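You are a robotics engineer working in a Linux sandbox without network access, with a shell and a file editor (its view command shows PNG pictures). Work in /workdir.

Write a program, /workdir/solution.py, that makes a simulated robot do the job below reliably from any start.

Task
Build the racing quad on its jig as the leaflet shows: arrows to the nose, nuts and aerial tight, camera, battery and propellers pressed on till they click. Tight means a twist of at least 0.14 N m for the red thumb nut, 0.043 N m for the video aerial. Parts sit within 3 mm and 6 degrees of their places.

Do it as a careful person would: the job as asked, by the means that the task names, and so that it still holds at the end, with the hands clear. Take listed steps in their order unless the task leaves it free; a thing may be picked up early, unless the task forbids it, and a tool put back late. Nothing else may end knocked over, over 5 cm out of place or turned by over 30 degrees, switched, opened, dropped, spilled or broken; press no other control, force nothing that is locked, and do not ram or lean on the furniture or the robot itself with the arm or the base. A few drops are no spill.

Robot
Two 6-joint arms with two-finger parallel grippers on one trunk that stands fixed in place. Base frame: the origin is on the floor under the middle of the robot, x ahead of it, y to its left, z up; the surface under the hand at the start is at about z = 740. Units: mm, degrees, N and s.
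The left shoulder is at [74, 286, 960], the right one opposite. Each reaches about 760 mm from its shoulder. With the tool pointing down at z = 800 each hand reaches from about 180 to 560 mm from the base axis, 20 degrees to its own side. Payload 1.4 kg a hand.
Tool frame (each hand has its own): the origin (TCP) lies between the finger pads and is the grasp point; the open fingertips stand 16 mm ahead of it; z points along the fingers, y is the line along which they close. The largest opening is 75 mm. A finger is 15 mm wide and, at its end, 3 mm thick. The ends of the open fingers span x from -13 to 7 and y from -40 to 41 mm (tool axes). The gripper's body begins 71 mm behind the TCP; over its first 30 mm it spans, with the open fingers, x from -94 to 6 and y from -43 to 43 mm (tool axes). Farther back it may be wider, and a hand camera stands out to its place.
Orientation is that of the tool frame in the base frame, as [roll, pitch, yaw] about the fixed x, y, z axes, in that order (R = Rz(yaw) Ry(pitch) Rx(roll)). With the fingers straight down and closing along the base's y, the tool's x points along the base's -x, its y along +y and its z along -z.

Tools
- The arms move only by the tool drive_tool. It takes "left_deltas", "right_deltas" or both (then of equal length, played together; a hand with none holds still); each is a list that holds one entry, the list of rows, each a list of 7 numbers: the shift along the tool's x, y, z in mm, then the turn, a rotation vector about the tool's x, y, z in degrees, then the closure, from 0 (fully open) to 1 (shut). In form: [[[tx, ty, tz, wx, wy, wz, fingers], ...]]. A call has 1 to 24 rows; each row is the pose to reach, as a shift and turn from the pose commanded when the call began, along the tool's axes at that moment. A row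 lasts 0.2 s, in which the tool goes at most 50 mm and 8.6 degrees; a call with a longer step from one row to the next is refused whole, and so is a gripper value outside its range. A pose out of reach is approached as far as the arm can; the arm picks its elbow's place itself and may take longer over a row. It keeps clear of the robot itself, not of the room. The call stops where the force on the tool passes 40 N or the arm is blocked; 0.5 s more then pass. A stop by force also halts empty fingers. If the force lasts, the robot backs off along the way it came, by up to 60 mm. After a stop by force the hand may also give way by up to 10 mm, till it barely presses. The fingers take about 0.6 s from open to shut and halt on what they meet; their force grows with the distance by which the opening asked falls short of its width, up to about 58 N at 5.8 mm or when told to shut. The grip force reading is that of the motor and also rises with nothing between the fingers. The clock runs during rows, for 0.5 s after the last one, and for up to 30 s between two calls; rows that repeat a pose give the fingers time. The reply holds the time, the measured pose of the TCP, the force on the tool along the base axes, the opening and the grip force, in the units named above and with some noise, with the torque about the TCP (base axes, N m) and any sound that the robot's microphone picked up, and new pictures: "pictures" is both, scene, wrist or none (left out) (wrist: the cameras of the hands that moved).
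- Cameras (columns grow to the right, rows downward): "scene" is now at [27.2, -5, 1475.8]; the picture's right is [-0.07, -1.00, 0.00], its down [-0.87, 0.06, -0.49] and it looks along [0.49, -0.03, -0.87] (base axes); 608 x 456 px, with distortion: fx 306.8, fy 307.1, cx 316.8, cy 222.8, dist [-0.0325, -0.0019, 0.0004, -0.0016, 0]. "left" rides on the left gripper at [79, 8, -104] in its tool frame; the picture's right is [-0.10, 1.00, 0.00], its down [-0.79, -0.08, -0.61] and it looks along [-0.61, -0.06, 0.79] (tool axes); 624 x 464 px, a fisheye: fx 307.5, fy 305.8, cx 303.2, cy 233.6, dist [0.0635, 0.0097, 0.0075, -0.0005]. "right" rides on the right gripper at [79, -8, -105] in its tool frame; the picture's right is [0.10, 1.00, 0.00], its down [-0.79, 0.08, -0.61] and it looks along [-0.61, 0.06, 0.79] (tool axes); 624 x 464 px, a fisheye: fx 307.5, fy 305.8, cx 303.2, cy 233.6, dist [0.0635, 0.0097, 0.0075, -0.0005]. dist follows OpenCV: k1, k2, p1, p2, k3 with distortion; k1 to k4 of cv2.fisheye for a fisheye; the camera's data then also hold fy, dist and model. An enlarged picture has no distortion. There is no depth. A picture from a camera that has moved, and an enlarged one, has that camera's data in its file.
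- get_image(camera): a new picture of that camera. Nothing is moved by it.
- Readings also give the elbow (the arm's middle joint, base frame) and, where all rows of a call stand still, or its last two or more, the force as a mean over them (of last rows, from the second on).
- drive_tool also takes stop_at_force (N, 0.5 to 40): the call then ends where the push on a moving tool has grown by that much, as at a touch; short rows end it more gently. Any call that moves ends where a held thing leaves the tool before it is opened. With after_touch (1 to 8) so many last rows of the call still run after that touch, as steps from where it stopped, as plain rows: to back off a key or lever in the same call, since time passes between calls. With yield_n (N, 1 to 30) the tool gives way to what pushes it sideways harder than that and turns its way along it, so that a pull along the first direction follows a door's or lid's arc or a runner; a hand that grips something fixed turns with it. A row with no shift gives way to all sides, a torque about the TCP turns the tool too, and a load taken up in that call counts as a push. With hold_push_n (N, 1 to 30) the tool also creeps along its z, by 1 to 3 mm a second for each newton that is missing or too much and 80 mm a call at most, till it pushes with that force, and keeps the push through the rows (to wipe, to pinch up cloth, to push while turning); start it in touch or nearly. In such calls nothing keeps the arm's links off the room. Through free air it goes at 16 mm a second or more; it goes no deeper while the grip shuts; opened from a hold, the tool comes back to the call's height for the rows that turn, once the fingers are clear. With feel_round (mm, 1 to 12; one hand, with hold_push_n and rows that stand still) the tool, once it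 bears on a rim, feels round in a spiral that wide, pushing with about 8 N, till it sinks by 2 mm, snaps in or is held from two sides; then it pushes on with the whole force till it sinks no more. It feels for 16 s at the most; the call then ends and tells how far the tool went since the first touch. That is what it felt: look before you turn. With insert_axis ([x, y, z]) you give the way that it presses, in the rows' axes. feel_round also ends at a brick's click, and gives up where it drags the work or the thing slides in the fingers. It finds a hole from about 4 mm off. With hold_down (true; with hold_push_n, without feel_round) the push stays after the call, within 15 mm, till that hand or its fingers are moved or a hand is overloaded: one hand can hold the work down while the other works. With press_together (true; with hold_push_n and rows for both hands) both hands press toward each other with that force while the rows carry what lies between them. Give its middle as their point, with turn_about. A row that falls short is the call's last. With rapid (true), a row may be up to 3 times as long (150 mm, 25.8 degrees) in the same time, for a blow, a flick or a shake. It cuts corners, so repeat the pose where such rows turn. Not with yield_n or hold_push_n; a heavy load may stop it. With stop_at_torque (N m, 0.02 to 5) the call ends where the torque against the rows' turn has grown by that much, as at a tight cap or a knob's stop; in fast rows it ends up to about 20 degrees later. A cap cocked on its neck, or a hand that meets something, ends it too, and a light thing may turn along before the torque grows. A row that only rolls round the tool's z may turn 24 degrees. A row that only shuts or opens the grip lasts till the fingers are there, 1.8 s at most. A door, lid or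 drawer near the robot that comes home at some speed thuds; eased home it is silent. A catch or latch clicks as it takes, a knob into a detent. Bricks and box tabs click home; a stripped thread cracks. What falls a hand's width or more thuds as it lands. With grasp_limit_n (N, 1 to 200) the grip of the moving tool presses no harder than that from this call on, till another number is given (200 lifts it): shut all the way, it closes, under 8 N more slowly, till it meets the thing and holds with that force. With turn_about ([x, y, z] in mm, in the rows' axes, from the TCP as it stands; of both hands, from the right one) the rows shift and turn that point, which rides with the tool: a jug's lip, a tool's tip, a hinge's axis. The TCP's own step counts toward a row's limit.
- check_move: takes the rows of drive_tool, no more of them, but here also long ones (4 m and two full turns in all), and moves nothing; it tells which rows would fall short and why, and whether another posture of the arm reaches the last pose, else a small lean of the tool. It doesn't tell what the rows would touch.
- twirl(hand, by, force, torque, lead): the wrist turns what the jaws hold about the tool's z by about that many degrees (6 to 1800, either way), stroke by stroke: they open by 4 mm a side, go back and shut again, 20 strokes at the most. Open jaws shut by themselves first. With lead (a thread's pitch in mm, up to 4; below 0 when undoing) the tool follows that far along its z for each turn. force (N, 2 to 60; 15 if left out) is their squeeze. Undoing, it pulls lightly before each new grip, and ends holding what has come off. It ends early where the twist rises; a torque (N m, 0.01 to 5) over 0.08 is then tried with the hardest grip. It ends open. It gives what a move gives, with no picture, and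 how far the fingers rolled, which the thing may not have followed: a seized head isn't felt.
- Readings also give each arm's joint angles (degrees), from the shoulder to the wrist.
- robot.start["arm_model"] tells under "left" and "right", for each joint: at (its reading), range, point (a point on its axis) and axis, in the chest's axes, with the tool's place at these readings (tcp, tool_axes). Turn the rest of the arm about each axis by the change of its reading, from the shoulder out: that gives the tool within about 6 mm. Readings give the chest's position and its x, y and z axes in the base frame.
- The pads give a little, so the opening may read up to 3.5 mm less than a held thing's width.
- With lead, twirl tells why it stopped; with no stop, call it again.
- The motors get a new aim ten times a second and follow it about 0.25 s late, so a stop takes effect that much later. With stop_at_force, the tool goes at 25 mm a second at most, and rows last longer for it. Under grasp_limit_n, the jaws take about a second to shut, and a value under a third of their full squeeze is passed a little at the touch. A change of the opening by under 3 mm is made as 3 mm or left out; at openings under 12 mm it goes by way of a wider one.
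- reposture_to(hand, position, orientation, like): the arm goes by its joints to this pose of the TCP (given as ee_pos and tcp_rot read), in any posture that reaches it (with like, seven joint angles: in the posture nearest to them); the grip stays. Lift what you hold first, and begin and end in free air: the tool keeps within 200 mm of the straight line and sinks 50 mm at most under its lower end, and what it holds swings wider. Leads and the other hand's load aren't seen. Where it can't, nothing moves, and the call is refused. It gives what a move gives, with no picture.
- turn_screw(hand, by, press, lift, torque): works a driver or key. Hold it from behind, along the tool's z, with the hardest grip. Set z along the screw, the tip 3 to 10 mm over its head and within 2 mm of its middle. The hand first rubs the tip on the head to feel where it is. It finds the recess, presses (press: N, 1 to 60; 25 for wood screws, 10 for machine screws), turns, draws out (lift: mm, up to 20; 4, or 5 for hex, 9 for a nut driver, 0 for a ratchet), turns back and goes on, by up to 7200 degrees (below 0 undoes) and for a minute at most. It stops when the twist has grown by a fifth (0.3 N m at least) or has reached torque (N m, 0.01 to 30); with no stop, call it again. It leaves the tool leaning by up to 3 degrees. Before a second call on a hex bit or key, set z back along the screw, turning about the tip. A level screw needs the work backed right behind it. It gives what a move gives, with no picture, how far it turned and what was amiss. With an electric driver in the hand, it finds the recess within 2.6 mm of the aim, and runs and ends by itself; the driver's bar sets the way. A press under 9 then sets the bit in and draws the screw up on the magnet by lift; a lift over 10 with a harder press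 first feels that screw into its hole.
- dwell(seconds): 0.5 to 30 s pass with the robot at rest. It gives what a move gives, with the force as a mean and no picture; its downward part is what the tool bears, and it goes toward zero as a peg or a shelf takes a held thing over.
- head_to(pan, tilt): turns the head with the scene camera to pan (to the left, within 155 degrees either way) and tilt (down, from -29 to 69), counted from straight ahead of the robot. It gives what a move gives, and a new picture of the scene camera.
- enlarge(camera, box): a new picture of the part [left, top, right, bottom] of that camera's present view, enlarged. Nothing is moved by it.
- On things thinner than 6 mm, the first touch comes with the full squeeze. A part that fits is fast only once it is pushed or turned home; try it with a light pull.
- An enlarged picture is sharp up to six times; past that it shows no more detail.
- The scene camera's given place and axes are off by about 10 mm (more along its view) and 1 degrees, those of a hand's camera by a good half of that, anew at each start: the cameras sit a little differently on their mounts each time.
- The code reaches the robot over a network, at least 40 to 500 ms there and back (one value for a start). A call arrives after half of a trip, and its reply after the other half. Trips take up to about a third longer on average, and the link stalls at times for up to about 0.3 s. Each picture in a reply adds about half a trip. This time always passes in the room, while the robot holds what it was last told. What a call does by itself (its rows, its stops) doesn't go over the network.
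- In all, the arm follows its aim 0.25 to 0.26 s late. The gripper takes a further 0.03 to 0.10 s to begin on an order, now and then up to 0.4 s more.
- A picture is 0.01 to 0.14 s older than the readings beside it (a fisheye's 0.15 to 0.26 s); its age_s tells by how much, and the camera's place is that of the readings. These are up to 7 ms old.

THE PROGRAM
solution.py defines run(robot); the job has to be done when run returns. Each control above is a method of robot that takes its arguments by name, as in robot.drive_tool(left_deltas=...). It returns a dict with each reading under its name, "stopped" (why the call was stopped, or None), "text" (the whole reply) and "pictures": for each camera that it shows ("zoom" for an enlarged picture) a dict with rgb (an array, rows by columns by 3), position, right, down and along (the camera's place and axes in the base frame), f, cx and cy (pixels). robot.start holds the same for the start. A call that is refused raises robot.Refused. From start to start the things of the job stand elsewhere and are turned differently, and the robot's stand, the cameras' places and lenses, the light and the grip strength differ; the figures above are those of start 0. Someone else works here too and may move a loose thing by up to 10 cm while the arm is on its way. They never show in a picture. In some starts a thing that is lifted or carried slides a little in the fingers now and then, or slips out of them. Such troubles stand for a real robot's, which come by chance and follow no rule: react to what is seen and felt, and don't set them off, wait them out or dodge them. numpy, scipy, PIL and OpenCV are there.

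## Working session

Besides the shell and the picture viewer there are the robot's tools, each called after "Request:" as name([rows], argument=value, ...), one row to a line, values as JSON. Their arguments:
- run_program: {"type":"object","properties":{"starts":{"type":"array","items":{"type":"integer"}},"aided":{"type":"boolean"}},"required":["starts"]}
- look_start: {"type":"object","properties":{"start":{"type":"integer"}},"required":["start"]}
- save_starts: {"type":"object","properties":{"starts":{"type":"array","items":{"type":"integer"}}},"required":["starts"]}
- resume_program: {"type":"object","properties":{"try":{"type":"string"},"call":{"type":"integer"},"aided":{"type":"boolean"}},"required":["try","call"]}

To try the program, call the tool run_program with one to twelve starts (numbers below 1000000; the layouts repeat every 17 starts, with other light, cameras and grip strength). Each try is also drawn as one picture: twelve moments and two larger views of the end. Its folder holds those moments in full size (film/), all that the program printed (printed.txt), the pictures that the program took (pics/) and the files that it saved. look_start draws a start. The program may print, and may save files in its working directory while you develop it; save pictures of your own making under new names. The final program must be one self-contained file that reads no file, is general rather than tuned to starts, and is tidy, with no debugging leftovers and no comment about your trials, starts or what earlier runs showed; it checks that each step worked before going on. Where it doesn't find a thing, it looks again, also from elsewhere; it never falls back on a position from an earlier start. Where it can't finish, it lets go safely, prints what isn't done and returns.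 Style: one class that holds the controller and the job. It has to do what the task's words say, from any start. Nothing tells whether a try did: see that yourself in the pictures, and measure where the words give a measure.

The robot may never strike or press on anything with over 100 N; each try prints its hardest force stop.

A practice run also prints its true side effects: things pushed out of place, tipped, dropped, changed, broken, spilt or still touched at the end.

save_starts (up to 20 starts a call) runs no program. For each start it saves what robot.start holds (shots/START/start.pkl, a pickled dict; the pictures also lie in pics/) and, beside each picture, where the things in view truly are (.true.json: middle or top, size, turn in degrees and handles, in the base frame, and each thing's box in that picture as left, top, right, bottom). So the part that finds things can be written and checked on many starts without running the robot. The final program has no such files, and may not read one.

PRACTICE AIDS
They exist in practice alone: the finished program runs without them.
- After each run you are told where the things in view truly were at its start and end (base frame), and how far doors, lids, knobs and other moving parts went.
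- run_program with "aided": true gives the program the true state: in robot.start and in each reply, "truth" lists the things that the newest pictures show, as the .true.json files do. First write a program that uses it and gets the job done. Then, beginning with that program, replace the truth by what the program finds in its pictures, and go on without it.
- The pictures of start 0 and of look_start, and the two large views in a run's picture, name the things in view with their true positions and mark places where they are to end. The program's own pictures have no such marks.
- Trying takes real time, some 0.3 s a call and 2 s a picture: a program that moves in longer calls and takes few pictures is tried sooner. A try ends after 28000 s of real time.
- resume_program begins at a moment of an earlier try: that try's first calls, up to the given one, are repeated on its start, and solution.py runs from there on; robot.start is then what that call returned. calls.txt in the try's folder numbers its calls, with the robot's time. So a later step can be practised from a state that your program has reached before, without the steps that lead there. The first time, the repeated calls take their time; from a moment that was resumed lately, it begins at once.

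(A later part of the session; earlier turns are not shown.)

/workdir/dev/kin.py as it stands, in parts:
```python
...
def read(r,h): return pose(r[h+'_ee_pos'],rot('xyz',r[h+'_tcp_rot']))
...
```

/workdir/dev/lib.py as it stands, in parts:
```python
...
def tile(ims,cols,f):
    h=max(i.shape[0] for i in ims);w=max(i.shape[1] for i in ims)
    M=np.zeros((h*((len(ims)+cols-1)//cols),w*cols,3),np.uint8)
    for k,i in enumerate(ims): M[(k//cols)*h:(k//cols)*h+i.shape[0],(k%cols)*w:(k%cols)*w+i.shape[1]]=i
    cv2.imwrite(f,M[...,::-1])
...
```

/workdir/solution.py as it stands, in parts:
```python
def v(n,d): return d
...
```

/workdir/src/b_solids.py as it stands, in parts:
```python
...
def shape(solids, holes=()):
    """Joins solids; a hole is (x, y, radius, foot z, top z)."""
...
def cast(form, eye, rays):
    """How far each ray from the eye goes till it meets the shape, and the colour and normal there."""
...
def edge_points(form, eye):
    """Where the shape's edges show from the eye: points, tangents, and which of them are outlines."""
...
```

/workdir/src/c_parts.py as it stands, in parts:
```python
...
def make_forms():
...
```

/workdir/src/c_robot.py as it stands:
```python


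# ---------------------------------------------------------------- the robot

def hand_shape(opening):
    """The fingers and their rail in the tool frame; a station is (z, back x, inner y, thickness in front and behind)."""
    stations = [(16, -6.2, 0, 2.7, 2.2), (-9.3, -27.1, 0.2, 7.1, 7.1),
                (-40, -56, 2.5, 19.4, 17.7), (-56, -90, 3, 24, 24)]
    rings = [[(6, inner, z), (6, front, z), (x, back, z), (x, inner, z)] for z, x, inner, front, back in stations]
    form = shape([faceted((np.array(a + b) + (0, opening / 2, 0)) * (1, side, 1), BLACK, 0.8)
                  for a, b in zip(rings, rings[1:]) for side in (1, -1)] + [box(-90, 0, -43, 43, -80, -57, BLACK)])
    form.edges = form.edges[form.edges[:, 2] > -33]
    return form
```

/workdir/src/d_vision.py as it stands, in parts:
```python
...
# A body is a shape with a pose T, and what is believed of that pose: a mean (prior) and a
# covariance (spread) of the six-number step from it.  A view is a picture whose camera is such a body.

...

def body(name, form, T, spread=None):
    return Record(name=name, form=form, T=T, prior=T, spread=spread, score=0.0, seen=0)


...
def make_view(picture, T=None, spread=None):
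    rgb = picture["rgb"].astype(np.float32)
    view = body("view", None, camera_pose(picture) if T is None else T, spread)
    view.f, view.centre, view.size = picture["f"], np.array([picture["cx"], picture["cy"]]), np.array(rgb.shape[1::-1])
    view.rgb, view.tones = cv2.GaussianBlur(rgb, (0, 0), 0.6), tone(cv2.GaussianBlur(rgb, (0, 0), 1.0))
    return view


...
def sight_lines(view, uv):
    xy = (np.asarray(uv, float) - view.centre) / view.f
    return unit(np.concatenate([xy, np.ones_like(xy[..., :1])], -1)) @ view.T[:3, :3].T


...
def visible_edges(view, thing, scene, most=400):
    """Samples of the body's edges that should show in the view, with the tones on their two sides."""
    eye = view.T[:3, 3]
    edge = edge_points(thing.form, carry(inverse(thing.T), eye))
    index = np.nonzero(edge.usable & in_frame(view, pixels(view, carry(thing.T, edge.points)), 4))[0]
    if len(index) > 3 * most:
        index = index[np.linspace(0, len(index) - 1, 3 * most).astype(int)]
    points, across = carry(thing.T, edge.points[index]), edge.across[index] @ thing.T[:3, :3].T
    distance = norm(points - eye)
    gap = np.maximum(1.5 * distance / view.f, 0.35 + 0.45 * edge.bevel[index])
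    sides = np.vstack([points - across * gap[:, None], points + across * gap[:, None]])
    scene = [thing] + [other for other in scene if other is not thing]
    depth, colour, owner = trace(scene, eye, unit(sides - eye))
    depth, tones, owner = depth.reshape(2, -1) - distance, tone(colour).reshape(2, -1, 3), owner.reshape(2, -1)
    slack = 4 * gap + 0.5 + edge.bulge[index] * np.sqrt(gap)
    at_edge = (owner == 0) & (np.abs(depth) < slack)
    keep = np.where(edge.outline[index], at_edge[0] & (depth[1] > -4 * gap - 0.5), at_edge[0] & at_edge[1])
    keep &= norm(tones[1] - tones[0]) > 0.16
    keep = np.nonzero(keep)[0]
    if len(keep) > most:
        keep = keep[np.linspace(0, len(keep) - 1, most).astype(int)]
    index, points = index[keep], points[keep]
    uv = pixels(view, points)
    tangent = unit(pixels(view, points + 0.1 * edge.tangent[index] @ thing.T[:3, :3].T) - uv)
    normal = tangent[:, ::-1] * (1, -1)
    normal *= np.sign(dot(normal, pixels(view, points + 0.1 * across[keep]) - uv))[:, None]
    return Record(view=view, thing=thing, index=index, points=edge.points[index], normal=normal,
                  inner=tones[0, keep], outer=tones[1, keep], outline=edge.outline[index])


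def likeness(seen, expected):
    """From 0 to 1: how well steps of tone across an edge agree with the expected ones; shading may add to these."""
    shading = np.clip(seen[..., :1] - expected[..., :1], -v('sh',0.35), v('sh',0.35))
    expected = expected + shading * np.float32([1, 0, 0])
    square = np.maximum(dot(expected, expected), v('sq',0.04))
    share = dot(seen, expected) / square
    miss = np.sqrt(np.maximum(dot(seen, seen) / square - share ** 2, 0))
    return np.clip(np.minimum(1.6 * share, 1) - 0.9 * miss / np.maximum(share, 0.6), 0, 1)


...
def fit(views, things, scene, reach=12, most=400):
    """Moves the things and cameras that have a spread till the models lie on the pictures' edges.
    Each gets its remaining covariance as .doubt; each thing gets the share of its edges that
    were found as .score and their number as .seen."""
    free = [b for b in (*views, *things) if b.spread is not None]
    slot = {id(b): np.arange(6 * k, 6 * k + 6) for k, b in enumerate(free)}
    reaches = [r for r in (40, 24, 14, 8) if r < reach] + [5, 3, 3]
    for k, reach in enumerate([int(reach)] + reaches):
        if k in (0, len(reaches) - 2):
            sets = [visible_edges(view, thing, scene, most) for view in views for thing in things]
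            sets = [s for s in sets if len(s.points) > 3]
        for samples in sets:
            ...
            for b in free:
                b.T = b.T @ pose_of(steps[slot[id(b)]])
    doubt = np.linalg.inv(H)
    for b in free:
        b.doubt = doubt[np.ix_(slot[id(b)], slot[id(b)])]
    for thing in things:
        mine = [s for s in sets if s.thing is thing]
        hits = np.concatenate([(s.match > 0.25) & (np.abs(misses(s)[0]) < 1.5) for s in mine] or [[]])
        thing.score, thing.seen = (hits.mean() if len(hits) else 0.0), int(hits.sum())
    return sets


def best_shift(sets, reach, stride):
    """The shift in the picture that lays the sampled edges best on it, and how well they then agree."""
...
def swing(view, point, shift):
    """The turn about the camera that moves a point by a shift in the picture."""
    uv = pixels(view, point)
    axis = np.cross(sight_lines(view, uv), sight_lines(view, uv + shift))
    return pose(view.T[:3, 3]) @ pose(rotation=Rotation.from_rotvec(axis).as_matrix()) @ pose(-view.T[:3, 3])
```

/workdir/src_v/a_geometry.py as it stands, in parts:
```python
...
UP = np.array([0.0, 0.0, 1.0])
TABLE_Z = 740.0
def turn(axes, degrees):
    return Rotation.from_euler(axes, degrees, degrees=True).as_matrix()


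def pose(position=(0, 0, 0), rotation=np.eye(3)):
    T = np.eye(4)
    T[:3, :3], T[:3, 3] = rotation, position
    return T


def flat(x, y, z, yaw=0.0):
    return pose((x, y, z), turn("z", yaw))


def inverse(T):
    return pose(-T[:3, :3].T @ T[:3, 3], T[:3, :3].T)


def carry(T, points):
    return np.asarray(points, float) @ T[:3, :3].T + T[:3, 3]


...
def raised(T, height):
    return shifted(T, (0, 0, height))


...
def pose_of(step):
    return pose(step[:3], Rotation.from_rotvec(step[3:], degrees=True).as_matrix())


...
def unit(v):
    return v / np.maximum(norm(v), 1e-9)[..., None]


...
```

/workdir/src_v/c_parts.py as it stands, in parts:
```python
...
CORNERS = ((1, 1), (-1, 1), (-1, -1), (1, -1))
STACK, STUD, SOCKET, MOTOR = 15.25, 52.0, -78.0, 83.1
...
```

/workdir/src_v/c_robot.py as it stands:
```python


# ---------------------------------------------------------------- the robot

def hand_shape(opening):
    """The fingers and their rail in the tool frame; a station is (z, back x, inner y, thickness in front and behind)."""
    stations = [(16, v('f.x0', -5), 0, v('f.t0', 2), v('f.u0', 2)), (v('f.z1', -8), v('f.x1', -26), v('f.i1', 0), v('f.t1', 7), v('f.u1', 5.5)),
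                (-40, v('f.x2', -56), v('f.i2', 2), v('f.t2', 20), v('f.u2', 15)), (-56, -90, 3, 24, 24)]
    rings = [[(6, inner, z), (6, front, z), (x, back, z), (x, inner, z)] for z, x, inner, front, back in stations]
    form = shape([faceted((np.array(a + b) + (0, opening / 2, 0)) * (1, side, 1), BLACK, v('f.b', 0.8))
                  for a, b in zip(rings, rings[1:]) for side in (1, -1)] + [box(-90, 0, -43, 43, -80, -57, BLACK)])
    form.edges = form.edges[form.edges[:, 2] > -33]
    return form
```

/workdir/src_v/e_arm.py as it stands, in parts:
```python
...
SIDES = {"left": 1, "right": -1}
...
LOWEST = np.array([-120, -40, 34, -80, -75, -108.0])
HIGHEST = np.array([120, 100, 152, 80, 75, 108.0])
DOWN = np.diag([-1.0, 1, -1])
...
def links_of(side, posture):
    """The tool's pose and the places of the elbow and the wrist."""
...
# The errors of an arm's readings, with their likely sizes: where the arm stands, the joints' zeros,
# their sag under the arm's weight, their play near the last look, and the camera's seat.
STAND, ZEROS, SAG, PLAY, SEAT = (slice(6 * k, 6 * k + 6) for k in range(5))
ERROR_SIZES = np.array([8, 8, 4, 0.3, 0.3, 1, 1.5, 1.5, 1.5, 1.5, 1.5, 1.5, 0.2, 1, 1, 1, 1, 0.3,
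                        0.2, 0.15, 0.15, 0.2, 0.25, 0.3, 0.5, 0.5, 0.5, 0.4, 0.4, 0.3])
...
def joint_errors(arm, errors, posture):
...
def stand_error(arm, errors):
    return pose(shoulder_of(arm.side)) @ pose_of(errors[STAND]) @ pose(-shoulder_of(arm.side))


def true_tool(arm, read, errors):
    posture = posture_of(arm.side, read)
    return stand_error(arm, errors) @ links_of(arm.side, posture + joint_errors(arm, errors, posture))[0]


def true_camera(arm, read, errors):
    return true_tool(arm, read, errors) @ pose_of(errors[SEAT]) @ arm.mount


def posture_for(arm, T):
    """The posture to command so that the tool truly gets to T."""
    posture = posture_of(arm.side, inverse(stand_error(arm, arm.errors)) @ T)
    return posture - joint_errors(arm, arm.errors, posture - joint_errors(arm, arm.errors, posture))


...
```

```bash
cd /workdir && sed -i "s/-v('sh',0.35), v('sh',0.35)/-0.35, 0.35/; s/v('sq',0.04)/0.04/" src/d_vision.py && cat > src/g_planning.py <<'E'


# ---------------------------------------------------------------- room for the hand

CELL, FAR = 1.25, 60.0
PEDESTAL_X, PEDESTAL_Z = 170.0, 895.0


def map_space(scene, walls):
    """For each millimetre of height, a map of how far it is to the nearest thing that stands so high."""
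    things = [thing for thing in scene if thing.name != "leaflet"]
    corners = [carry(thing.T, thing.form.corners)[:, :2] for thing in things]
    origin = np.vstack(corners).min(0) - FAR
    tops = np.zeros(((np.vstack(corners).max(0) + FAR - origin) / CELL).astype(int), np.float32)
    for thing, outline in zip(things, corners):
        low, high = ((np.array([outline.min(0), outline.max(0)]) - origin) / CELL).astype(int)
        cells = np.mgrid[low[0]:high[0] + 2, low[1]:high[1] + 2].reshape(2, -1)
        eye = thing.T[:3, 3] + 20000 * UP
        rays = unit(np.c_[origin + CELL * cells.T, np.full(cells.shape[1], TABLE_Z)] - eye)
        depth = cast(thing.form, carry(inverse(thing.T), eye), rays @ thing.T[:3, :3])[0]
        tops[tuple(cells)] = np.maximum(tops[tuple(cells)], eye[2] + rays[:, 2] * depth - TABLE_Z)
    gaps = np.empty((int(tops.max()) + 2, *tops.shape), np.uint8)
    for level, layer in enumerate(gaps):
        layer[:] = np.minimum(cv2.distanceTransform((tops <= level).view(np.uint8), cv2.DIST_L2, 3) * CELL, FAR) * 4
    return Record(origin=origin, gaps=gaps, walls=walls)


def room(space, points, radii):
    """The least level gap between a set of balls and the things, the walls and the robot's pedestal."""
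    level = np.floor(points[..., 2] - radii - TABLE_Z - 0.2).astype(int)
    cells = np.clip((points[..., :2] - space.origin) / CELL + 0.5, 0, np.array(space.gaps.shape[1:]) - 1).astype(int)
    gap = np.where(level < 0, 0, space.gaps[level.clip(0, len(space.gaps) - 1), cells[..., 0], cells[..., 1]] / 4 - CELL / 2)
    for middle, normal in space.walls:
        gap = np.minimum(gap, (middle - points) @ normal - 3)
    gap = np.minimum(gap, np.maximum(points[..., 0] - PEDESTAL_X, points[..., 2] - PEDESTAL_Z))
    return (gap - radii).min(-1)


def hand_balls():
    """The hand as balls (x, y, z, radius, share of the opening that is added to y)."""
    balls = []
    for z in (*np.arange(16, -10, -2.5), *np.arange(-12, -57, -5.5)):
        _, back, inner, thickness, _ = [np.interp(-z, -FINGER[:, 0], column) for column in FINGER.T]
        radius = max(0.0, -9 - z) * 0.09
        for x in np.linspace(back - 1, 7, int((8 - back) / (2.5 + radius)) + 1):
            balls += [(x, y * side, z, radius, side / 2) for y in (inner + radius, thickness) for side in (1, -1)]
    balls += [(x, y, z, 8, 0) for x in np.linspace(-91, 3, 10) for y in np.linspace(-40, 40, 9) for z in (-72,)]
    balls += [(x, y, -98, 8, 0) for x in (-91, -44, 3) for y in (-40, 0, 40)]
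    balls += [(-44, 0, -115, 38, 0), (-44, 0, -160, 46, 0), (10, 0, -130, 22, 0), (48, 0, -122, 22, 0), (84, 0, -110, 32, 0)]
    return np.array(balls).T


HAND_BALLS = hand_balls()


def hand_room(space, tools, openings):
    """The room around the hand at each of these poses."""
    x, y, z, radii, share = HAND_BALLS
    y = y + share * np.reshape(openings, (-1, 1))
    local = np.stack(np.broadcast_arrays(x, y, z), -1)
    return room(space, local @ tools[:, :3, :3].transpose(0, 2, 1) + tools[:, None, :3, 3], radii)


def arm_room(space, side, postures):
    _, elbows, wrists = links_of(side, postures)
    return room(space, np.stack([elbows, (elbows + wrists) / 2, wrists], -2), np.array([55, 50, 48]))


def joint_room(postures):
    return np.minimum(postures - LOWEST, HIGHEST - postures).min(-1)


# ---------------------------------------------------------------- grasps

PAD = np.array([(x, 0, z) for z in np.arange(16, -1, -0.5) for x in np.arange(6, -6.3 - 0.83 * (16 - z), -0.5)])
PITCHES, STEEP = (0, 12, -12, 22, -22, 32, -32, 40), (-36, -42, -48, 42, 48, 54)
ANY_WAY = range(0, 180, 15)


def grasps_at(point, yaws, width, floor, handicap=0.0, pitches=PITCHES):
    """Grasps whose pads meet at a point of the part, with the fingertips at the height floor.
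    At yaw 0 they close along the part's y."""
    grasps = []
    for pitch in pitches:
        R = DOWN @ turn("y", pitch)
        pad = PAD @ R.T
        lift = floor - pad[:, 2].min()
        middle = pad[np.abs(pad[:, 2] + lift - point[2]) < 0.6, 0].mean()
        grasps += [Record(T=flat(*point[:2], 0, yaw + half) @ pose((-middle, 0, lift), R), width=width,
                          cost=handicap + (pitch / 22) ** 2 + (pitch < 0) * 0.3) for yaw in yaws for half in (0, 180)]
    return grasps


def make_grasps():
    plate = grasps_at((0, 0, 29), (45, 135), 46.1, 21)
    for i in (-1, 1):
        plate += grasps_at((STACK * i, 0, 29), [0], 33.5, 21, 1) + grasps_at((0, STACK * i, 29), [90], 33.5, 21, 1)
    arm = grasps_at((MOTOR, 0, 14), ANY_WAY, 25, 9, 6)
    for x, handicap in (14, 1.5), (26, 0.3), (38, 0), (52, 0.7):
        arm += grasps_at((x, 0, 3.8), [0], 14, 1.3, handicap)
    board = grasps_at((0, 0, 7), (45, 135), 50.2, 2.5) + grasps_at((0, 0, 3.6), (0, 90), 36.4, 1.5, 4)
    propeller = grasps_at((0, 0, 6), (0,), 14, 2) + grasps_at((0, 0, 6), (-15, 15), 14, 2, 1) + grasps_at((0, 0, 6), (-28, 28), 14, 2, 3)
    return {"bottom plate": plate, "green arm": arm, "purple arm": arm,
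            "red board": board, "blue board": board, "yellow board": board,
            "sleeve": grasps_at((0, 0, 34), [0], 12, 26),
            "camera": grasps_at((0, 0, 20.5), [0], 19.2, 15.5) + grasps_at((4.3, 0, 18.5), [90], 27.8, 15, 2, STEEP),
            "top plate": grasps_at((0, 0, 5.5), [0], 38, 1),
            "nut": grasps_at((0, 0, 9), [0], 19.4, 4),
            "aerial": grasps_at((0, 0, 59), [0], 17.8, 52),
            "green propeller": propeller, "purple propeller": propeller,
            "battery": grasps_at((0, 0, 18), [0], 31, 11.5) + grasps_at((0, 0, 18), [90], 59.8, 11.5, 1)}


def alike_poses(name, T):
    """The poses in which a part is the same as in T."""
    return [T @ flat(0, 0, 0, yaw) for yaw in range(0, 360, KINDS[name].period or 15)]


def rate_grasps(space, arm, tools, widths):
    """The cost of having the hand at each pose, and how wide it had best open there."""
    costs, openings = np.full(len(tools), np.inf), widths + 0.0
    postures = posture_for(arm, np.array([tools, raised(tools, 55)]))
    spare = joint_room(postures).min(0)
    able = np.nonzero((spare > 3) & (arm_room(space, arm.side, postures).min(0) > 0) & (tools[:, 2, 2] < -0.5))[0]
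    able = able[hand_room(space, tools[able], widths[able] + 3) > 0]
    if len(able):
        tried = np.minimum(widths[able] + np.array([[16], [12], [9], [6.5]]), 75)
        gaps = np.array([hand_room(space, tools[able], opening) for opening in tried])
        openings[able] = tried[gaps.argmax(0), np.arange(len(able))]
        gap = gaps.max(0)
        costs[able] = np.where(gap > 0.9, 0.8 * np.maximum(5 - gap, 0) ** 2 + np.maximum(14 - spare[able], 0) ** 2 / 30, np.inf)
    return costs, openings


def rate_site(space, arm, grasps, poses):
    """Each grasp at its best among the alike poses of a part: costs, the poses chosen and the openings."""
    tools = np.array([[T @ grasp.T for grasp in grasps] for T in poses]).reshape(-1, 4, 4)
    widths = np.tile([grasp.width for grasp in grasps], len(poses))
    costs, openings = [a.reshape(len(poses), -1) for a in rate_grasps(space, arm, tools, widths)]
    best = costs.argmin(0), np.arange(len(grasps))
    return Record(costs=costs[best], poses=np.array(poses)[best[0]], openings=openings[best])


def best_move(arms, grasps, starts, goals):
    """The cheapest move of a part between two sites, which are rated for each arm."""
    costs = np.array([a.costs + b.costs for a, b in zip(starts, goals)]) + [grasp.cost for grasp in grasps]
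    k, g = np.unravel_index(costs.argmin(), costs.shape)
    return Record(cost=costs[k, g], arm=arms[k], grasp=grasps[g], start=starts[k].poses[g], goal=goals[k].poses[g],
                  opening=starts[k].openings[g], release=goals[k].openings[g])
E
python - <<'E'
import re
p='/workdir/src/c_robot.py';s=open(p).read()
s='''

# ---------------------------------------------------------------- the robot's hand

# A finger's sections in the tool frame: z, back x, inner y, and the thickness in front and behind.
FINGER = np.array([(16, -6.2, 0, 2.7, 2.2), (-9.3, -27.1, 0.2, 7.1, 7.1), (-40, -56, 2.5, 19.4, 17.7), (-56, -90, 3, 24, 24)])


def hand_shape(opening):
    """The fingers and their rail."""
    rings = [[(6, inner, z), (6, front, z), (x, back, z), (x, inner, z)] for z, x, inner, front, back in FINGER]
'''+s[s.index('    form = shape('):]
open(p,'w').write(s)
E
cat > src/g_steps.py <<'E'


# ---------------------------------------------------------------- the leaflet's steps
# A step names a part, its seat on the jig (the bottom plate's) or on the bottom plate, how far above
# the seat the part meets its guides, and how it is made fast.

def step(name, x, y, z, yaw, guide_top, fastening=None):
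    return Record(name=name, seat=flat(x, y, z, yaw), entry=guide_top - z, fastening=fastening, part=None)


def make_steps():
    corners = [(i, j, "green" if i == j else "purple", np.degrees(np.arctan2(j, i))) for i, j in CORNERS]
    hub = STACK + MOTOR / np.sqrt(2)
    return [step("bottom plate", 0, 0, 22, 0, 30.4),
            *[step(f"{colour} arm", STACK * i, STACK * j, 2.5, yaw, 43.1) for i, j, colour, yaw in corners],
            *[step(f"{colour} board", 0, 0, 7.5 + 12 * k, 0, 43.1) for k, colour in enumerate(("red", "blue", "yellow"))],
            step("camera", 77.1, 0, 2.5, 0, 16.2, "click"),
            *[step("sleeve", STUD * i, 0, 2.5, 0, 56.8) for i in (-1, 1)],
            step("top plate", 0, 0, 44.5, 0, 56.8),
            *[step("nut", STUD * i, 0, 46.5, 0, 56.8, "thread") for i in (-1, 1)],
            step("aerial", SOCKET, 0, 14.5, 0, 23.6, "thread"),
            *[step(f"{colour} propeller", hub * i, hub * j, 22.5, yaw, 32.5, "click") for i, j, colour, yaw in corners],
            step("battery", 0, 0, 46.5, 0, 55.5, "click")]
E
cat > dev/t15.py <<'E'
exec(open('/workdir/dev/lib.py').read())
F=make_forms();G=make_grasps();S=pickle.load(open('/workdir/dev/scenes.pkl','rb'))
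def load(s):
    scene=[body(n,F[n],T) for n,T in S[s][0]];lf=[b for b in scene if b.name=='leaflet'][0]
    return scene,S[s][1]+[(lf.T[:3,3],lf.T[:3,:3]@turn('y',20)[:,0])]
arms=[Record(side=h,errors=0*ERROR_SIZES,last_look=np.zeros(6)) for h in SIDES]
def pitch(m): 
    T=m.grasp.T;return np.degrees(np.arctan2(T[2,0],-T[2,2]))
if __name__=='__main__':
  for s in map(int,sys.argv[1:]):
    scene,walls=load(s);base=scene[0].T;placed=[];out=[];t0=time.time()
    for st in make_steps():
        seat=base@st.seat
        c=[b for b in scene if b.name==st.name and not any(b is p for p in placed)]
        if not c: out.append(st.name+' none');continue
        sp=map_space(scene+[body(st.name,F[st.name],seat)],walls)
        goals=[rate_site(sp,a,G[st.name],alike_poses(st.name,seat)) for a in arms]
        ms=[]
        for b in c:
            starts=[rate_site(sp,a,G[st.name],alike_poses(st.name,b.T)) for a in arms]
            m=best_move(arms,G[st.name],starts,goals);m.b=b;m.n=[int(np.isfinite(x.costs).sum()) for x in starts+goals];ms.append(m)
        m=min(ms,key=lambda m:m.cost)
        nm=''.join(w[:2] for w in st.name.split())
        out.append(f"{nm}:{m.arm.side[0]}{pitch(m):.0f}/{m.cost:.0f}" if np.isfinite(m.cost) else f"**{nm}{m.n}")
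        m.b.T=seat;placed.append(m.b)
        if st.name=='bottom plate': base=seat
    print(s,'%.0fs'%(time.time()-t0),' '.join(out))
E
python dev/t15.py 0 1 2 3 4 5 6 7 & python dev/t15.py 9 10 11 12 13 14 15; wait
```

```text
9 6s bopl:l-32/2 grar:l-12/1 puar:l0/0 grar:r-32/5 **puar[0, 0, 94, 15] rebo:r-12/5 blbo:r-12/1 **yebo[0, 0, 21, 18] ca:l32/5 sl:r0/0 sl:r-22/1 topl:r-12/1 nu:r0/0 nu:r22/2 ae:r-12/1 grpr:r-22/2 pupr:l0/0 **grpr[0, 0, 12, 30] pupr:l0/0 ba:l0/0
10 6s bopl:l-22/3 **grar[104, 0, 4, 3] puar:l-32/8 grar:l-12/1 puar:l-22/4 rebo:r-32/6 **blbo[21, 30, 7, 2] **yebo[0, 0, 6, 2] **ca[0, 0, 0, 1] **sl[0, 2, 16, 0] sl:r-32/4 **topl[0, 16, 4, 0] **nu[0, 16, 14, 0] nu:r-32/2 **ae[0, 2, 14, 0] **grpr[48, 0, 0, 0] pupr:l-32/4 grpr:l0/0 pupr:l22/2 ba:l-32/6
11 6s bopl:l-12/1 grar:l0/0 puar:l0/0 grar:l-12/1 puar:l12/1 rebo:l-22/6 blbo:l-32/3 yebo:l0/0 **ca[0, 0, 5, 1] sl:l-32/2 sl:r-32/2 topl:l-12/1 **nu[0, 14, 16, 0] **nu[0, 0, 16, 2] **ae[0, 8, 16, 0] grpr:l-12/1 pupr:l-12/1 grpr:l0/0 pupr:l-22/2 ba:l0/1
12 6s bopl:l-12/2 grar:l-12/1 puar:l0/0 grar:l-12/2 puar:l12/0 **rebo[0, 12, 15, 10] blbo:r-12/1 yebo:r-22/1 **ca[4, 0, 3, 4] sl:r-22/1 sl:r0/0 topl:r-22/1 nu:r-22/1 nu:r-12/2 ae:r-32/2 grpr:l-22/1 pupr:l0/0 grpr:l0/0 pupr:l12/0 ba:l0/0
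13 5s **bopl[0, 23, 12, 9] grar:l-22/4 puar:l-22/7 grar:l-12/1 puar:l12/4 **rebo[0, 0, 5, 5] blbo:r-22/5 yebo:l-22/5 **ca[0, 0, 0, 3] sl:r-32/2 sl:r-32/2 topl:r-32/2 nu:r-32/3 nut none ae:r-32/2 **grpr[0, 0, 0, 4] pupr:l-32/3 **grpr[0, 0, 26, 14] pupr:l-22/4 ba:r-32/2
14 5s bopl:r-12/1 grar:r0/0 puar:r-12/2 grar:l-12/1 **puar[95, 3, 6, 106] rebo:r0/4 blbo:r0/6 yebo:r0/4 **ca[0, 0, 0, 10] sl:r-22/1 sl:r-22/1 topl:r-12/1 nu:r-12/1 **nu[0, 0, 0, 16] ae:r-22/1 **grpr[46, 0, 0, 22] pupr:r-32/3 grpr:l-32/3 **pupr[46, 0, 0, 32] ba:l-32/5
15 5s bopl:l-12/1 grar:l-22/2 puar:l-12/1 grar:l-12/1 puar:l12/0 rebo:l-32/6 **blbo[0, 18, 18, 1] yebo:l-22/1 **ca[0, 0, 2, 1] **sl[0, 2, 16, 0] sl:r-32/2 topl:l-22/2 **nu[0, 2, 16, 0] nu:r-32/2 **ae[0, 2, 16, 0] grpr:l-22/2 pupr:l-12/1 **grpr[0, 0, 34, 0] pupr:l0/0 ba:l12/2
0 6s bopl:r-22/1 grar:r-32/6 puar:l-22/7 grar:l-12/1 puar:l12/7 rebo:r-22/6 blbo:r-22/5 yebo:r-22/1 **ca[0, 0, 0, 5] sl:r-22/1 sl:r-22/1 topl:r-22/1 nu:r-32/2 nu:r40/4 ae:r-32/2 **grpr[22, 0, 0, 6] pupr:l-32/3 grpr:l0/0 pupr:l22/3 ba:l-22/3
1 6s bopl:r-32/2 grar:l-32/5 puar:l-32/8 grar:l-12/1 puar:l12/2 **rebo[0, 0, 5, 1] **blbo[0, 12, 7, 2] yebo:r-32/2 **ca[0, 0, 0, 2] sl:r-32/5 sl:r-32/2 **topl[0, 16, 4, 0] nu:l-22/1 nu:r-22/1 **ae[0, 2, 14, 0] **grpr[14, 0, 0, 0] pupr:l-32/4 grpr:l0/0 pupr:l12/3 ba:l-22/3
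2 6s bopl:l-12/1 grar:l-12/3 puar:l0/0 grar:l-12/1 puar:l0/0 rebo:l0/4 blbo:r-32/7 yebo:l0/2 **ca[0, 0, 3, 2] sl:r-32/6 sl:r-22/1 topl:l-32/3 nu:l-22/1 nu:r-22/1 **ae[0, 10, 16, 0] grpr:l-22/1 pupr:l-12/1 grpr:l0/0 pupr:l0/0 ba:l-12/2
3 6s bopl:r-12/1 grar:l-22/2 puar:l0/1 grar:l-12/1 puar:l12/0 rebo:r-12/3 blbo:l-22/2 **yebo[0, 19, 16, 9] **ca[0, 0, 1, 4] sl:r-22/1 sl:r-22/1 topl:r-22/1 nu:r-22/2 nu:r22/2 ae:r-32/2 grpr:l-32/4 pupr:l-22/1 grpr:l0/0 pupr:l0/0 **ba[2, 1, 6, 4]
4 5s bopl:l-22/1 grar:l-22/2 puar:l-12/1 grar:l-12/1 puar:l0/0 rebo:l-12/5 **blbo[0, 11, 15, 2] yebo:r-32/2 **ca[6, 0, 1, 2] **sl[0, 2, 16, 0] sl:r-32/2 **topl[0, 16, 8, 0] nu:l-32/2 nu:r-22/2 **ae[0, 2, 16, 0] grpr:l-32/3 pupr:l-22/1 grpr:l-12/2 pupr:l0/0 ba:l-22/1
5 6s **bopl[0, 19, 29, 10] grar:l-12/3 puar:l0/0 grar:l-12/1 puar:l-12/1 rebo:r-22/5 blbo:r-22/1 yebo:l0/1 **ca[0, 0, 3, 4] sl:r-32/2 sl:r-12/1 topl:r-22/1 nu:l-22/1 nu:r40/4 ae:r-32/3 grpr:l-22/1 pupr:l-12/1 **grpr[0, 0, 28, 2] pupr:l0/0 ba:l-12/1
6 6s bopl:r-32/5 grar:l0/0 puar:l0/0 grar:l-12/2 puar:l-12/1 rebo:l0/20 blbo:r-32/2 yebo:l-32/2 ca:l0/0 sl:l-32/2 sl:r-22/1 topl:l-12/1 nu:l22/12 nu:r-22/1 **ae[0, 10, 16, 0] grpr:l-12/1 pupr:l0/0 grpr:l-22/2 pupr:l0/0 ba:l0/0
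7 6s bopl:r-12/1 grar:r-12/1 puar:l0/0 grar:l-12/1 puar:l-12/1 rebo:l-22/6 blbo:r-12/1 yebo:r0/2 **ca[0, 0, 1, 6] sl:r-12/1 sl:r12/0 topl:r-12/1 nu:l0/0 nu:r40/3 ae:r-32/2 grpr:l-32/3 pupr:l12/1 **grpr[0, 0, 28, 38] pupr:l12/0 ba:l-12/2/workdir/src/g_planning.py:24: RuntimeWarning: overflow encountered in multiply
  layer[:] = np.minimum(cv2.distanceTransform((tops <= level).view(np.uint8), cv2.DIST_L2, 3) * CELL, FAR) * 4
/workdir/src/g_planning.py:24: RuntimeWarning: overflow encountered in multiply
  layer[:] = np.minimum(cv2.distanceTransform((tops <= level).view(np.uint8), cv2.DIST_L2, 3) * CELL, FAR) * 4
```

```bash
cd /workdir && sed -i 's/R = DOWN @ turn("y", pitch)/R = DOWN @ turn("y", -pitch)/; s/cv2.DIST_L2, 3) \* CELL, FAR) \* 4/cv2.DIST_L2, 3), FAR \/ CELL) * CELL * 4/' src/g_planning.py && (python dev/t15.py 0 1 2 3 4 5 6 7 > /tmp/a & python dev/t15.py 9 10 11 12 13 14 15 >/tmp/b; wait; cat /tmp/a /tmp/b | grep -o '^[0-9]* \|\*\*[a-z]*\[[^]]*\]' | tr '\n' ' ')
cat > dev/t16.py <<'E'
exec(open('/workdir/dev/t15.py').read().split("if __name__")[0])
def why(s,name,k=0):
    scene,walls=load(s);b=[b for b in scene if b.name==name][k];sp=map_space(scene,walls)
    print(s,name,b.T[:3,3],'wall',[round((m-b.T[:3,3])@n) for m,n in walls],'axes',b.T[:3,0],b.T[:3,2])
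    gs=G[name];tools=np.array([T@g.T for T in alike_poses(name,b.T) for g in gs]);w=np.tile([g.width for g in gs],len(tools)//len(gs))
    for a in arms:
        q=posture_for(a,np.array([tools,raised(tools,55)]));ok=(joint_room(q).min(0)>3)&(tools[:,2,2]<-.5)
        if not ok.any(): continue
        sp0=Record(origin=sp.origin,gaps=sp.gaps,walls=[]);sp1=Record(origin=sp.origin,gaps=sp.gaps*0+240,walls=walls)
        A=arm_room(sp,a.side,q).min(0);B=hand_room(sp0,tools,w+3);C=hand_room(sp1,tools,w+9)
        print('  ',a.side,'reach',ok.sum(),'arm',(ok&(A>0)).sum(),'things',(ok&(B>0)).sum(),'walls',(ok&(C>0)).sum(),'best wall',C[ok&(B>0)].max(initial=-99).round())
if __name__=='__main__':
  for a in sys.argv[1:]:
    s,n,k=a.split(',');why(int(s),n.replace('_',' '),int(k))
E
echo; python dev/t16.py 0,camera,0 1,camera,0 2,camera,0 3,camera,0 5,camera,0 7,camera,0 10,camera,0 11,camera,0 13,camera,0 14,camera,0 15,camera,0 9,yellow_board,0 9,purple_arm,1 5,green_propeller,0 5,green_propeller,1 11,nut,0 14,nut,0
```

```text
0  **ca[0, 0, 0, 5] 1  **rebo[0, 0, 7, 3] **blbo[0, 14, 11, 5] **ca[0, 0, 0, 3] 2  **ca[0, 0, 3, 3] 3  **yebo[0, 21, 20, 12] **ca[0, 0, 1, 5] **ba[2, 1, 8, 6] 4  **blbo[0, 13, 18, 5] **ca[6, 0, 1, 3] 5  **bopl[0, 19, 34, 15] **ca[0, 0, 3, 5] **grpr[0, 0, 32, 2] 6  **ae[0, 10, 16, 0] 7  **ca[0, 0, 1, 6] **grpr[0, 0, 36, 40] 9  **puar[0, 0, 101, 18] **yebo[0, 0, 25, 21] **grpr[0, 0, 14, 36] 10  **blbo[24, 34, 11, 5] **yebo[0, 0, 10, 5] **ca[0, 0, 0, 2] **topl[0, 16, 6, 0] 11  **ca[0, 0, 5, 2] 12  **ca[4, 0, 3, 5] 13  **bopl[0, 25, 18, 14] **rebo[0, 0, 7, 7] **ca[0, 0, 0, 4] **grpr[0, 0, 2, 6] **grpr[0, 0, 36, 16] 14  **ca[0, 0, 0, 11] **nu[0, 0, 2, 16] **grpr[52, 2, 0, 24] **pupr[52, 0, 0, 42] 15  **blbo[0, 21, 21, 3] **ca[0, 0, 2, 2] **nu[0, 0, 16, 0]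 **ae[0, 4, 16, 0] **grpr[0, 0, 44, 0] 
0 camera [348.68  57.48 749.6 ] wall [405, 384, 492, 271] axes [-0.77  0.64 -0.  ] [0.64 0.77 0.  ]
   left reach 3 arm 3 things 0 walls 1 best wall -99.0
1 camera [576.98 324.69 749.6 ] wall [109, 183, 515, 87] axes [-0.5   0.86  0.  ] [0.86 0.5  0.  ]
2 camera [527.77 519.35 749.6 ] wall [5, 174, 590, 69] axes [ 0.11 -0.99  0.  ] [-0.99 -0.11  0.  ]
   left reach 3 arm 3 things 0 walls 0 best wall -99.0
3 camera [507.61 326.1  749.6 ] wall [97, 169, 524, 71] axes [0.32 0.95 0.  ] [ 0.95 -0.32  0.  ]
5 camera [507.77 400.93 749.6 ] wall [70, 167, 524, 68] axes [0.59 0.81 0.  ] [ 0.81 -0.59 -0.  ]
7 camera [406.27 102.93 749.6 ] wall [287, 241, 444, 158] axes [-0.2  -0.98  0.  ] [-0.98  0.2  -0.  ]
   left reach 2 arm 2 things 0 walls 0 best wall -99.0
   right reach 6 arm 6 things 0 walls 1 best wall -99.0
10 camera [570.39 317.9  749.6 ] wall [124, 189, 509, 94] axes [-0.8  0.6 -0. ] [0.6 0.8 0. ]
11 camera [539.7  491.93 749.6 ] wall [69, 130, 501, 53] axes [-0.59 -0.81 -0.  ] [-0.81  0.59  0.  ]
   left reach 3 arm 3 things 0 walls 0 best wall -99.0
13 camera [557.96 269.42 749.6 ] wall [125, 188, 493, 83] axes [-0.3   0.96  0.  ] [0.96 0.3  0.  ]
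14 camera [573.96 217.8  749.6 ] wall [44, 138, 502, 37] axes [-0.28 -0.96  0.  ] [-0.96  0.28 -0.  ]
   left reach 3 arm 3 things 0 walls 0 best wall -99.0
15 camera [518.76 428.61 749.6 ] wall [123, 200, 541, 111] axes [0.69 0.73 0.  ] [ 0.73 -0.69 -0.  ]
9 yellow board [203.95 -79.9  740.01] wall [571, 436, 399, 314] axes [0.86 0.51 0.  ] [-0.  0.  1.]
   left reach 31 arm 31 things 0 walls 0 best wall -99.0
   right reach 34 arm 34 things 0 walls 0 best wall -99.0
9 purple arm [273.93   4.46 740.01] wall [462, 364, 409, 249] axes [-0.99  0.13 -0.  ] [-0.  0.  1.]
   left reach 136 arm 136 things 3 walls 5 best wall 13.0
   right reach 150 arm 150 things 3 walls 7 best wall 13.0
5 green propeller [467.18 482.41 740.  ] wall [40, 216, 611, 103] axes [-0.1  1.   0. ] [-0. -0.  1.]
   left reach 102 arm 46 things 74 walls 0 best wall -5.0
5 green propeller [295.34 453.53 740.  ] wall [180, 384, 712, 264] axes [-0.1  1.   0. ] [-0. -0.  1.]
   left reach 102 arm 98 things 74 walls 102 best wall 13.0
11 nut [ 419.27 -214.25  740.  ] wall [655, 292, 90, 168] axes [ 1.    0.08 -0.  ] [ 0. -0.  1.]
   left reach 10 arm 10 things 0 walls 10 best wall -99.0
   right reach 204 arm 156 things 184 walls 116 best wall 13.0
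14 nut [ 526.28 -495.27  740.  ] wall [586, 169, 27, 80] axes [0.99 0.13 0.  ] [-0.  0.  1.]
   right reach 124 arm 66 things 92 walls 0 best wall -12.0
```

```bash
cd /workdir && python - <<'E'
import re
def sub(p,a,b):
    s=open(p).read();assert a in s,(p,a);open(p,'w').write(s.replace(a,b))
sub('src/e_arm.py','''    return stand_error(arm, errors) @ links_of(arm.side, posture + joint_errors(arm, errors, posture))[0]


def true_camera(arm, read, errors):
    return true_tool(arm, read, errors) @ pose_of(errors[SEAT]) @ arm.mount
''','''    return stand_error(arm, errors) @ links_of(arm.side, posture + joint_errors(arm, errors, posture))[0] @ pose_of(errors[SEAT])


def true_camera(arm, read, errors):
    return true_tool(arm, read, errors) @ arm.mount
''')
sub('src/e_arm.py','inverse(stand_error(arm, arm.errors)) @ T)','inverse(stand_error(arm, arm.errors)) @ T @ inverse(pose_of(arm.errors[SEAT])))')
sub('src/e_arm.py',"and the camera's seat.","and the hand's seat on the wrist.")
sub('src/d_vision.py','''def body(name, form, T, spread=None):
    return Record(name=name, form=form, T=T, prior=T, spread=spread, score=0.0, seen=0)
''','''def spread_within(T, sizes):
    """The spread of a pose T that wanders by these sizes along and about the axes it is given in."""
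    lever = np.radians(np.cross(np.eye(3), T[:3, 3])).T
    axes = np.kron(np.eye(2), T[:3, :3].T) @ np.block([[np.eye(3), lever], [0 * lever, np.eye(3)]])
    return axes @ np.diag(np.square(sizes)) @ axes.T


def body(name, form, T, spread=None):
    return Record(name=name, form=form, T=T, prior=T, spread=spread, score=0.0, seen=0, loose=False)
''')
sub('src/d_vision.py','''    view.rgb, view.tones = cv2''','''    view.riders = []
    view.rgb, view.tones = cv2''')
sub('src/d_vision.py','''    eye = view.T[:3, 3]
    edge = edge_points(''','''    eye = view.T[:3, 3]
    edge = edge_points(''')
sub('src/d_vision.py','''    scene = [thing] + [other for other in scene if other is not thing]
''','''    for rider, T in view.riders:
        rider.T = view.T @ T
    scene = [thing] + [other for other in scene + [rider for rider, _ in view.riders] if other is not thing]
''')
sub('src/d_vision.py',"A view is a picture whose camera is such a body.","A view is a picture whose camera is such a body;\n# its riders are bodies that move with the camera.")
s=open('src/d_vision.py').read().rstrip()+'''


def lock_on(view, things, scene, reach):
    """Turns the camera, by up to reach pixels, to where the things' edges lie best on the picture."""
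    sets = [s for s in (visible_edges(view, thing, scene, 120) for thing in things) if len(s.points) > 3]
    start, tried = view.T, []
    for roll in (0, -2, 2, -4, 4)[:1 + 2 * (reach // 40)] if sets else ():
        view.T = start @ flat(0, 0, 0, roll)
        shift, merit = best_shift(sets, reach, 2 + reach // 40)
        tried.append((merit, inverse(swing(view, view.T[:3, 3] + 200 * sight_lines(view, view.size / 2), shift)) @ view.T))
    view.T = max(tried, key=lambda trial: trial[0], default=(0, start))[1]


def share_found(things):
    return sum(thing.seen for thing in things) / max(1.0, sum(thing.sought for thing in things))
'''
s=s.replace('''        thing.score, thing.seen = (hits.mean() if len(hits) else 0.0), int(hits.sum())''','''        thing.seen, thing.sought, thing.score = hits.sum(), len(hits), hits.sum() / max(len(hits), 1)''')
s=s.replace("score=0.0, seen=0, loose=False","score=0.0, seen=0, sought=0, loose=False")
s=s.replace('''Each gets its remaining covariance as .doubt; each thing gets the share of its edges that
    were found as .score and their number as .seen."""''','''Each gets its remaining covariance as .doubt; each thing is told how many of its edge
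    samples were .sought and .seen, and their ratio as .score."""''')
open('src/d_vision.py','w').write(s)
E
grep -n "age_s\|'dist'" dev/*.py | head -5; python - <<'E'
import pickle
L=pickle.load(open('/workdir/runs/009_start0/log.pkl','rb'))
print({k:(v if k!='rgb' else v.shape) for k,v in L[0]['pictures']['left'].items()})
print({k:(v if k!='rgb' else v.shape) for k,v in L[-1]['pictures']['zoom'].items()});print(L[-1].keys(),L[-1]['text']);print(L[1]['text'])
E
```

```text
dev/kin.py:37:        rr=np.hypot(Xc[...,0],Xc[...,1])+1e-12;t=np.arctan2(rr,Xc[...,2]);k=p['dist'];t2=t*t
dev/kin.py:41:        k=p['dist'];r2=x*x+y*y;s=1+r2*(k[0]+r2*(k[1]+r2*k[4]))
dev/lib.py:25:    r=np.hypot(x,y)+1e-9;t=np.arctan(r);k=p['dist'];t2=t*t
{'position': array([ 187.5,   68.7, 1103.1]), 'right': array([0.0972, 0.9953, 0.0014]), 'down': array([ 0.7817, -0.0772,  0.6188]), 'along': array([ 0.616 , -0.059 , -0.7856]), 'f': 307.5, 'cx': 303.2, 'cy': 233.6, 'fy': 305.8, 'dist': array([ 0.0635,  0.0097,  0.0075, -0.0005]), 'model': 'fisheye', 'age_s': 0.226, 'rgb': (464, 624, 3)}
{'position': array([ 174.7, -328.1, 1166.1]), 'right': array([ 0.0941,  0.994 , -0.0571]), 'down': array([0.3075, 0.0255, 0.9513]), 'along': array([ 0.9469, -0.1071, -0.3031]), 'f': 326.0, 'cx': 294.6, 'cy': 353.6, 'age_s': 0.231, 'rgb': (624, 624, 3)}
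dict_keys(['stopped', 'text', '1.06 times; it has an f, cx and cy of its own', 'pictures']) 1.06 times; it has an f, cx and cy of its own
time: 4.6
left_ee_pos: [298.6, 342.6, 1125.6]
left_tcp_rot: [180.0, 34.6, -170.2]
left_wrist_force: [0.3, -0.7, 0.0]
left_ft_torque: [0.01, -0.01, 0.08]
left_opening: 75.0
left_grasp_force: 0.1
left_joint angles: [-10.2, -19.5, 0.0, 89.6, 75.2, 89.8, -0.3]
left_elbow: [-7.0, 287.9, 1209.0]
right_ee_pos: [299.9, -342.1, 1124.3]
right_tcp_rot: [180.0, 34.7, 170.0]
right_wrist_force: [0.5, -0.2, -1.4]
right_ft_torque: [-0.05, -0.04, -0.02]
right_opening: 75.0
right_grasp_force: 0.1
right_joint angles: [-9.9, -19.6, 0.0, 90.1, 74.7, 90.1, 0.1]
right_elbow: [-6.9, -287.9, 1208.9]
left joints allow a turn about the tool's z of: [130.0, -130.0]
right joints allow a turn about the tool's z of: [130.0, -130.0]
chest position: [-0.1, 0.0, 960.0]
chest axes: [[1.0, 0.0, 0.0], [0.0, 1.0, 0.0], [0.0, 0.0, 1.0]]
head pan, tilt: [-3.9, 60.6]
```

```bash
cd /workdir && python - <<'E'
import pickle
L=pickle.load(open('/workdir/runs/009_start0/log.pkl','rb'))
m=L[0]['arm_model']['left']
for j in m['joints'] if 'joints' in m else m: print(j)
print([l for l in L[0]['text'].split('\n') if 'allow' in l], [k for k in L[1]])
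import glob
for f in ['005_start9','007_start0','006_start10']:
  for x in pickle.load(open(f'/workdir/runs/{f}/log.pkl','rb'))[:60:12]:
    r=x[2]
    if 'left_joint angles' in r: print(r['left_joint angles'],r['left_opening'],[l[-20:] for l in r['text'].split('\n') if 'left joints allow' in l])
E
```

```text
at
range
point
axis
slides
tcp
tool_axes
[] ['stopped', 'text', 'time', 'left_ee_pos', 'left_tcp_rot', 'left_wrist_force', 'left_ft_torque', 'left_opening', 'left_grasp_force', 'left_joint angles', 'left_elbow', 'right_ee_pos', 'right_tcp_rot', 'right_wrist_force', 'right_ft_torque', 'right_opening', 'right_grasp_force', 'right_joint angles', 'right_elbow', "left joints allow a turn about the tool's z of", "right joints allow a turn about the tool's z of", 'chest position', 'chest axes', 'head pan, tilt', 'pictures']
[33.5, 20.3, 0.0, 83.9, 75.5, 90.3, 33.6] 75.1 []
[-62.7, 4.1, 0.0, 95.7, 79.4, 90.9, -62.6] 75.1 []
[-62.7, 4.1, 0.0, 95.7, 79.4, 90.9, -62.6] 75.1 []
[-62.8, 4.1, 0.0, 95.7, 79.4, 90.9, -62.6] 75.1 []
[-62.8, 4.1, 0.0, 95.7, 79.5, 90.9, -62.6] 75.1 []
[43.7, 16.5, 0.0, 81.1, 82.1, 90.4, 43.7] 75.0 []
[31.5, 36.5, 0.0, 85.1, 38.1, 90.4, 1.3] 75.0 []
[31.7, 36.1, 0.0, 85.3, 38.1, 90.4, 1.5] 75.0 []
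[31.7, 36.0, 0.0, 85.0, 38.5, 90.3, 1.5] 75.0 []
[31.7, 35.8, 0.0, 85.5, 38.2, 90.4, 1.5] 75.0 []
[29.4, 12.8, 0.0, 87.9, 77.9, 90.1, 29.4] 74.9 []
[33.3, -3.4, 0.0, 130.1, 9.7, 43.6, -37.2] 74.9 []
[31.0, 51.4, 0.0, 65.1, 43.7, 90.4, 1.0] 74.9 [' of: [120.0, -120.0]']
[31.0, 50.7, 0.0, 66.6, 43.1, 90.3, 1.1] 74.9 [' of: [120.0, -120.0]']
```

```bash
cd /workdir && python - <<'E'
import pickle
L=pickle.load(open('/workdir/runs/009_start0/log.pkl','rb'))
m=L[0]['arm_model']['left']
print(m['range'],m['at'])
E
```

```text
[[-148.0, 173.0], [-88.0, 118.0], [0.0, 0.0], [2.0, 175.0], [-88.0, 88.0], [2.0, 178.0], [-118.0, 118.0]] [43.71, 16.49, 0.0, 81.12, 82.1, 90.4, 43.68]
```

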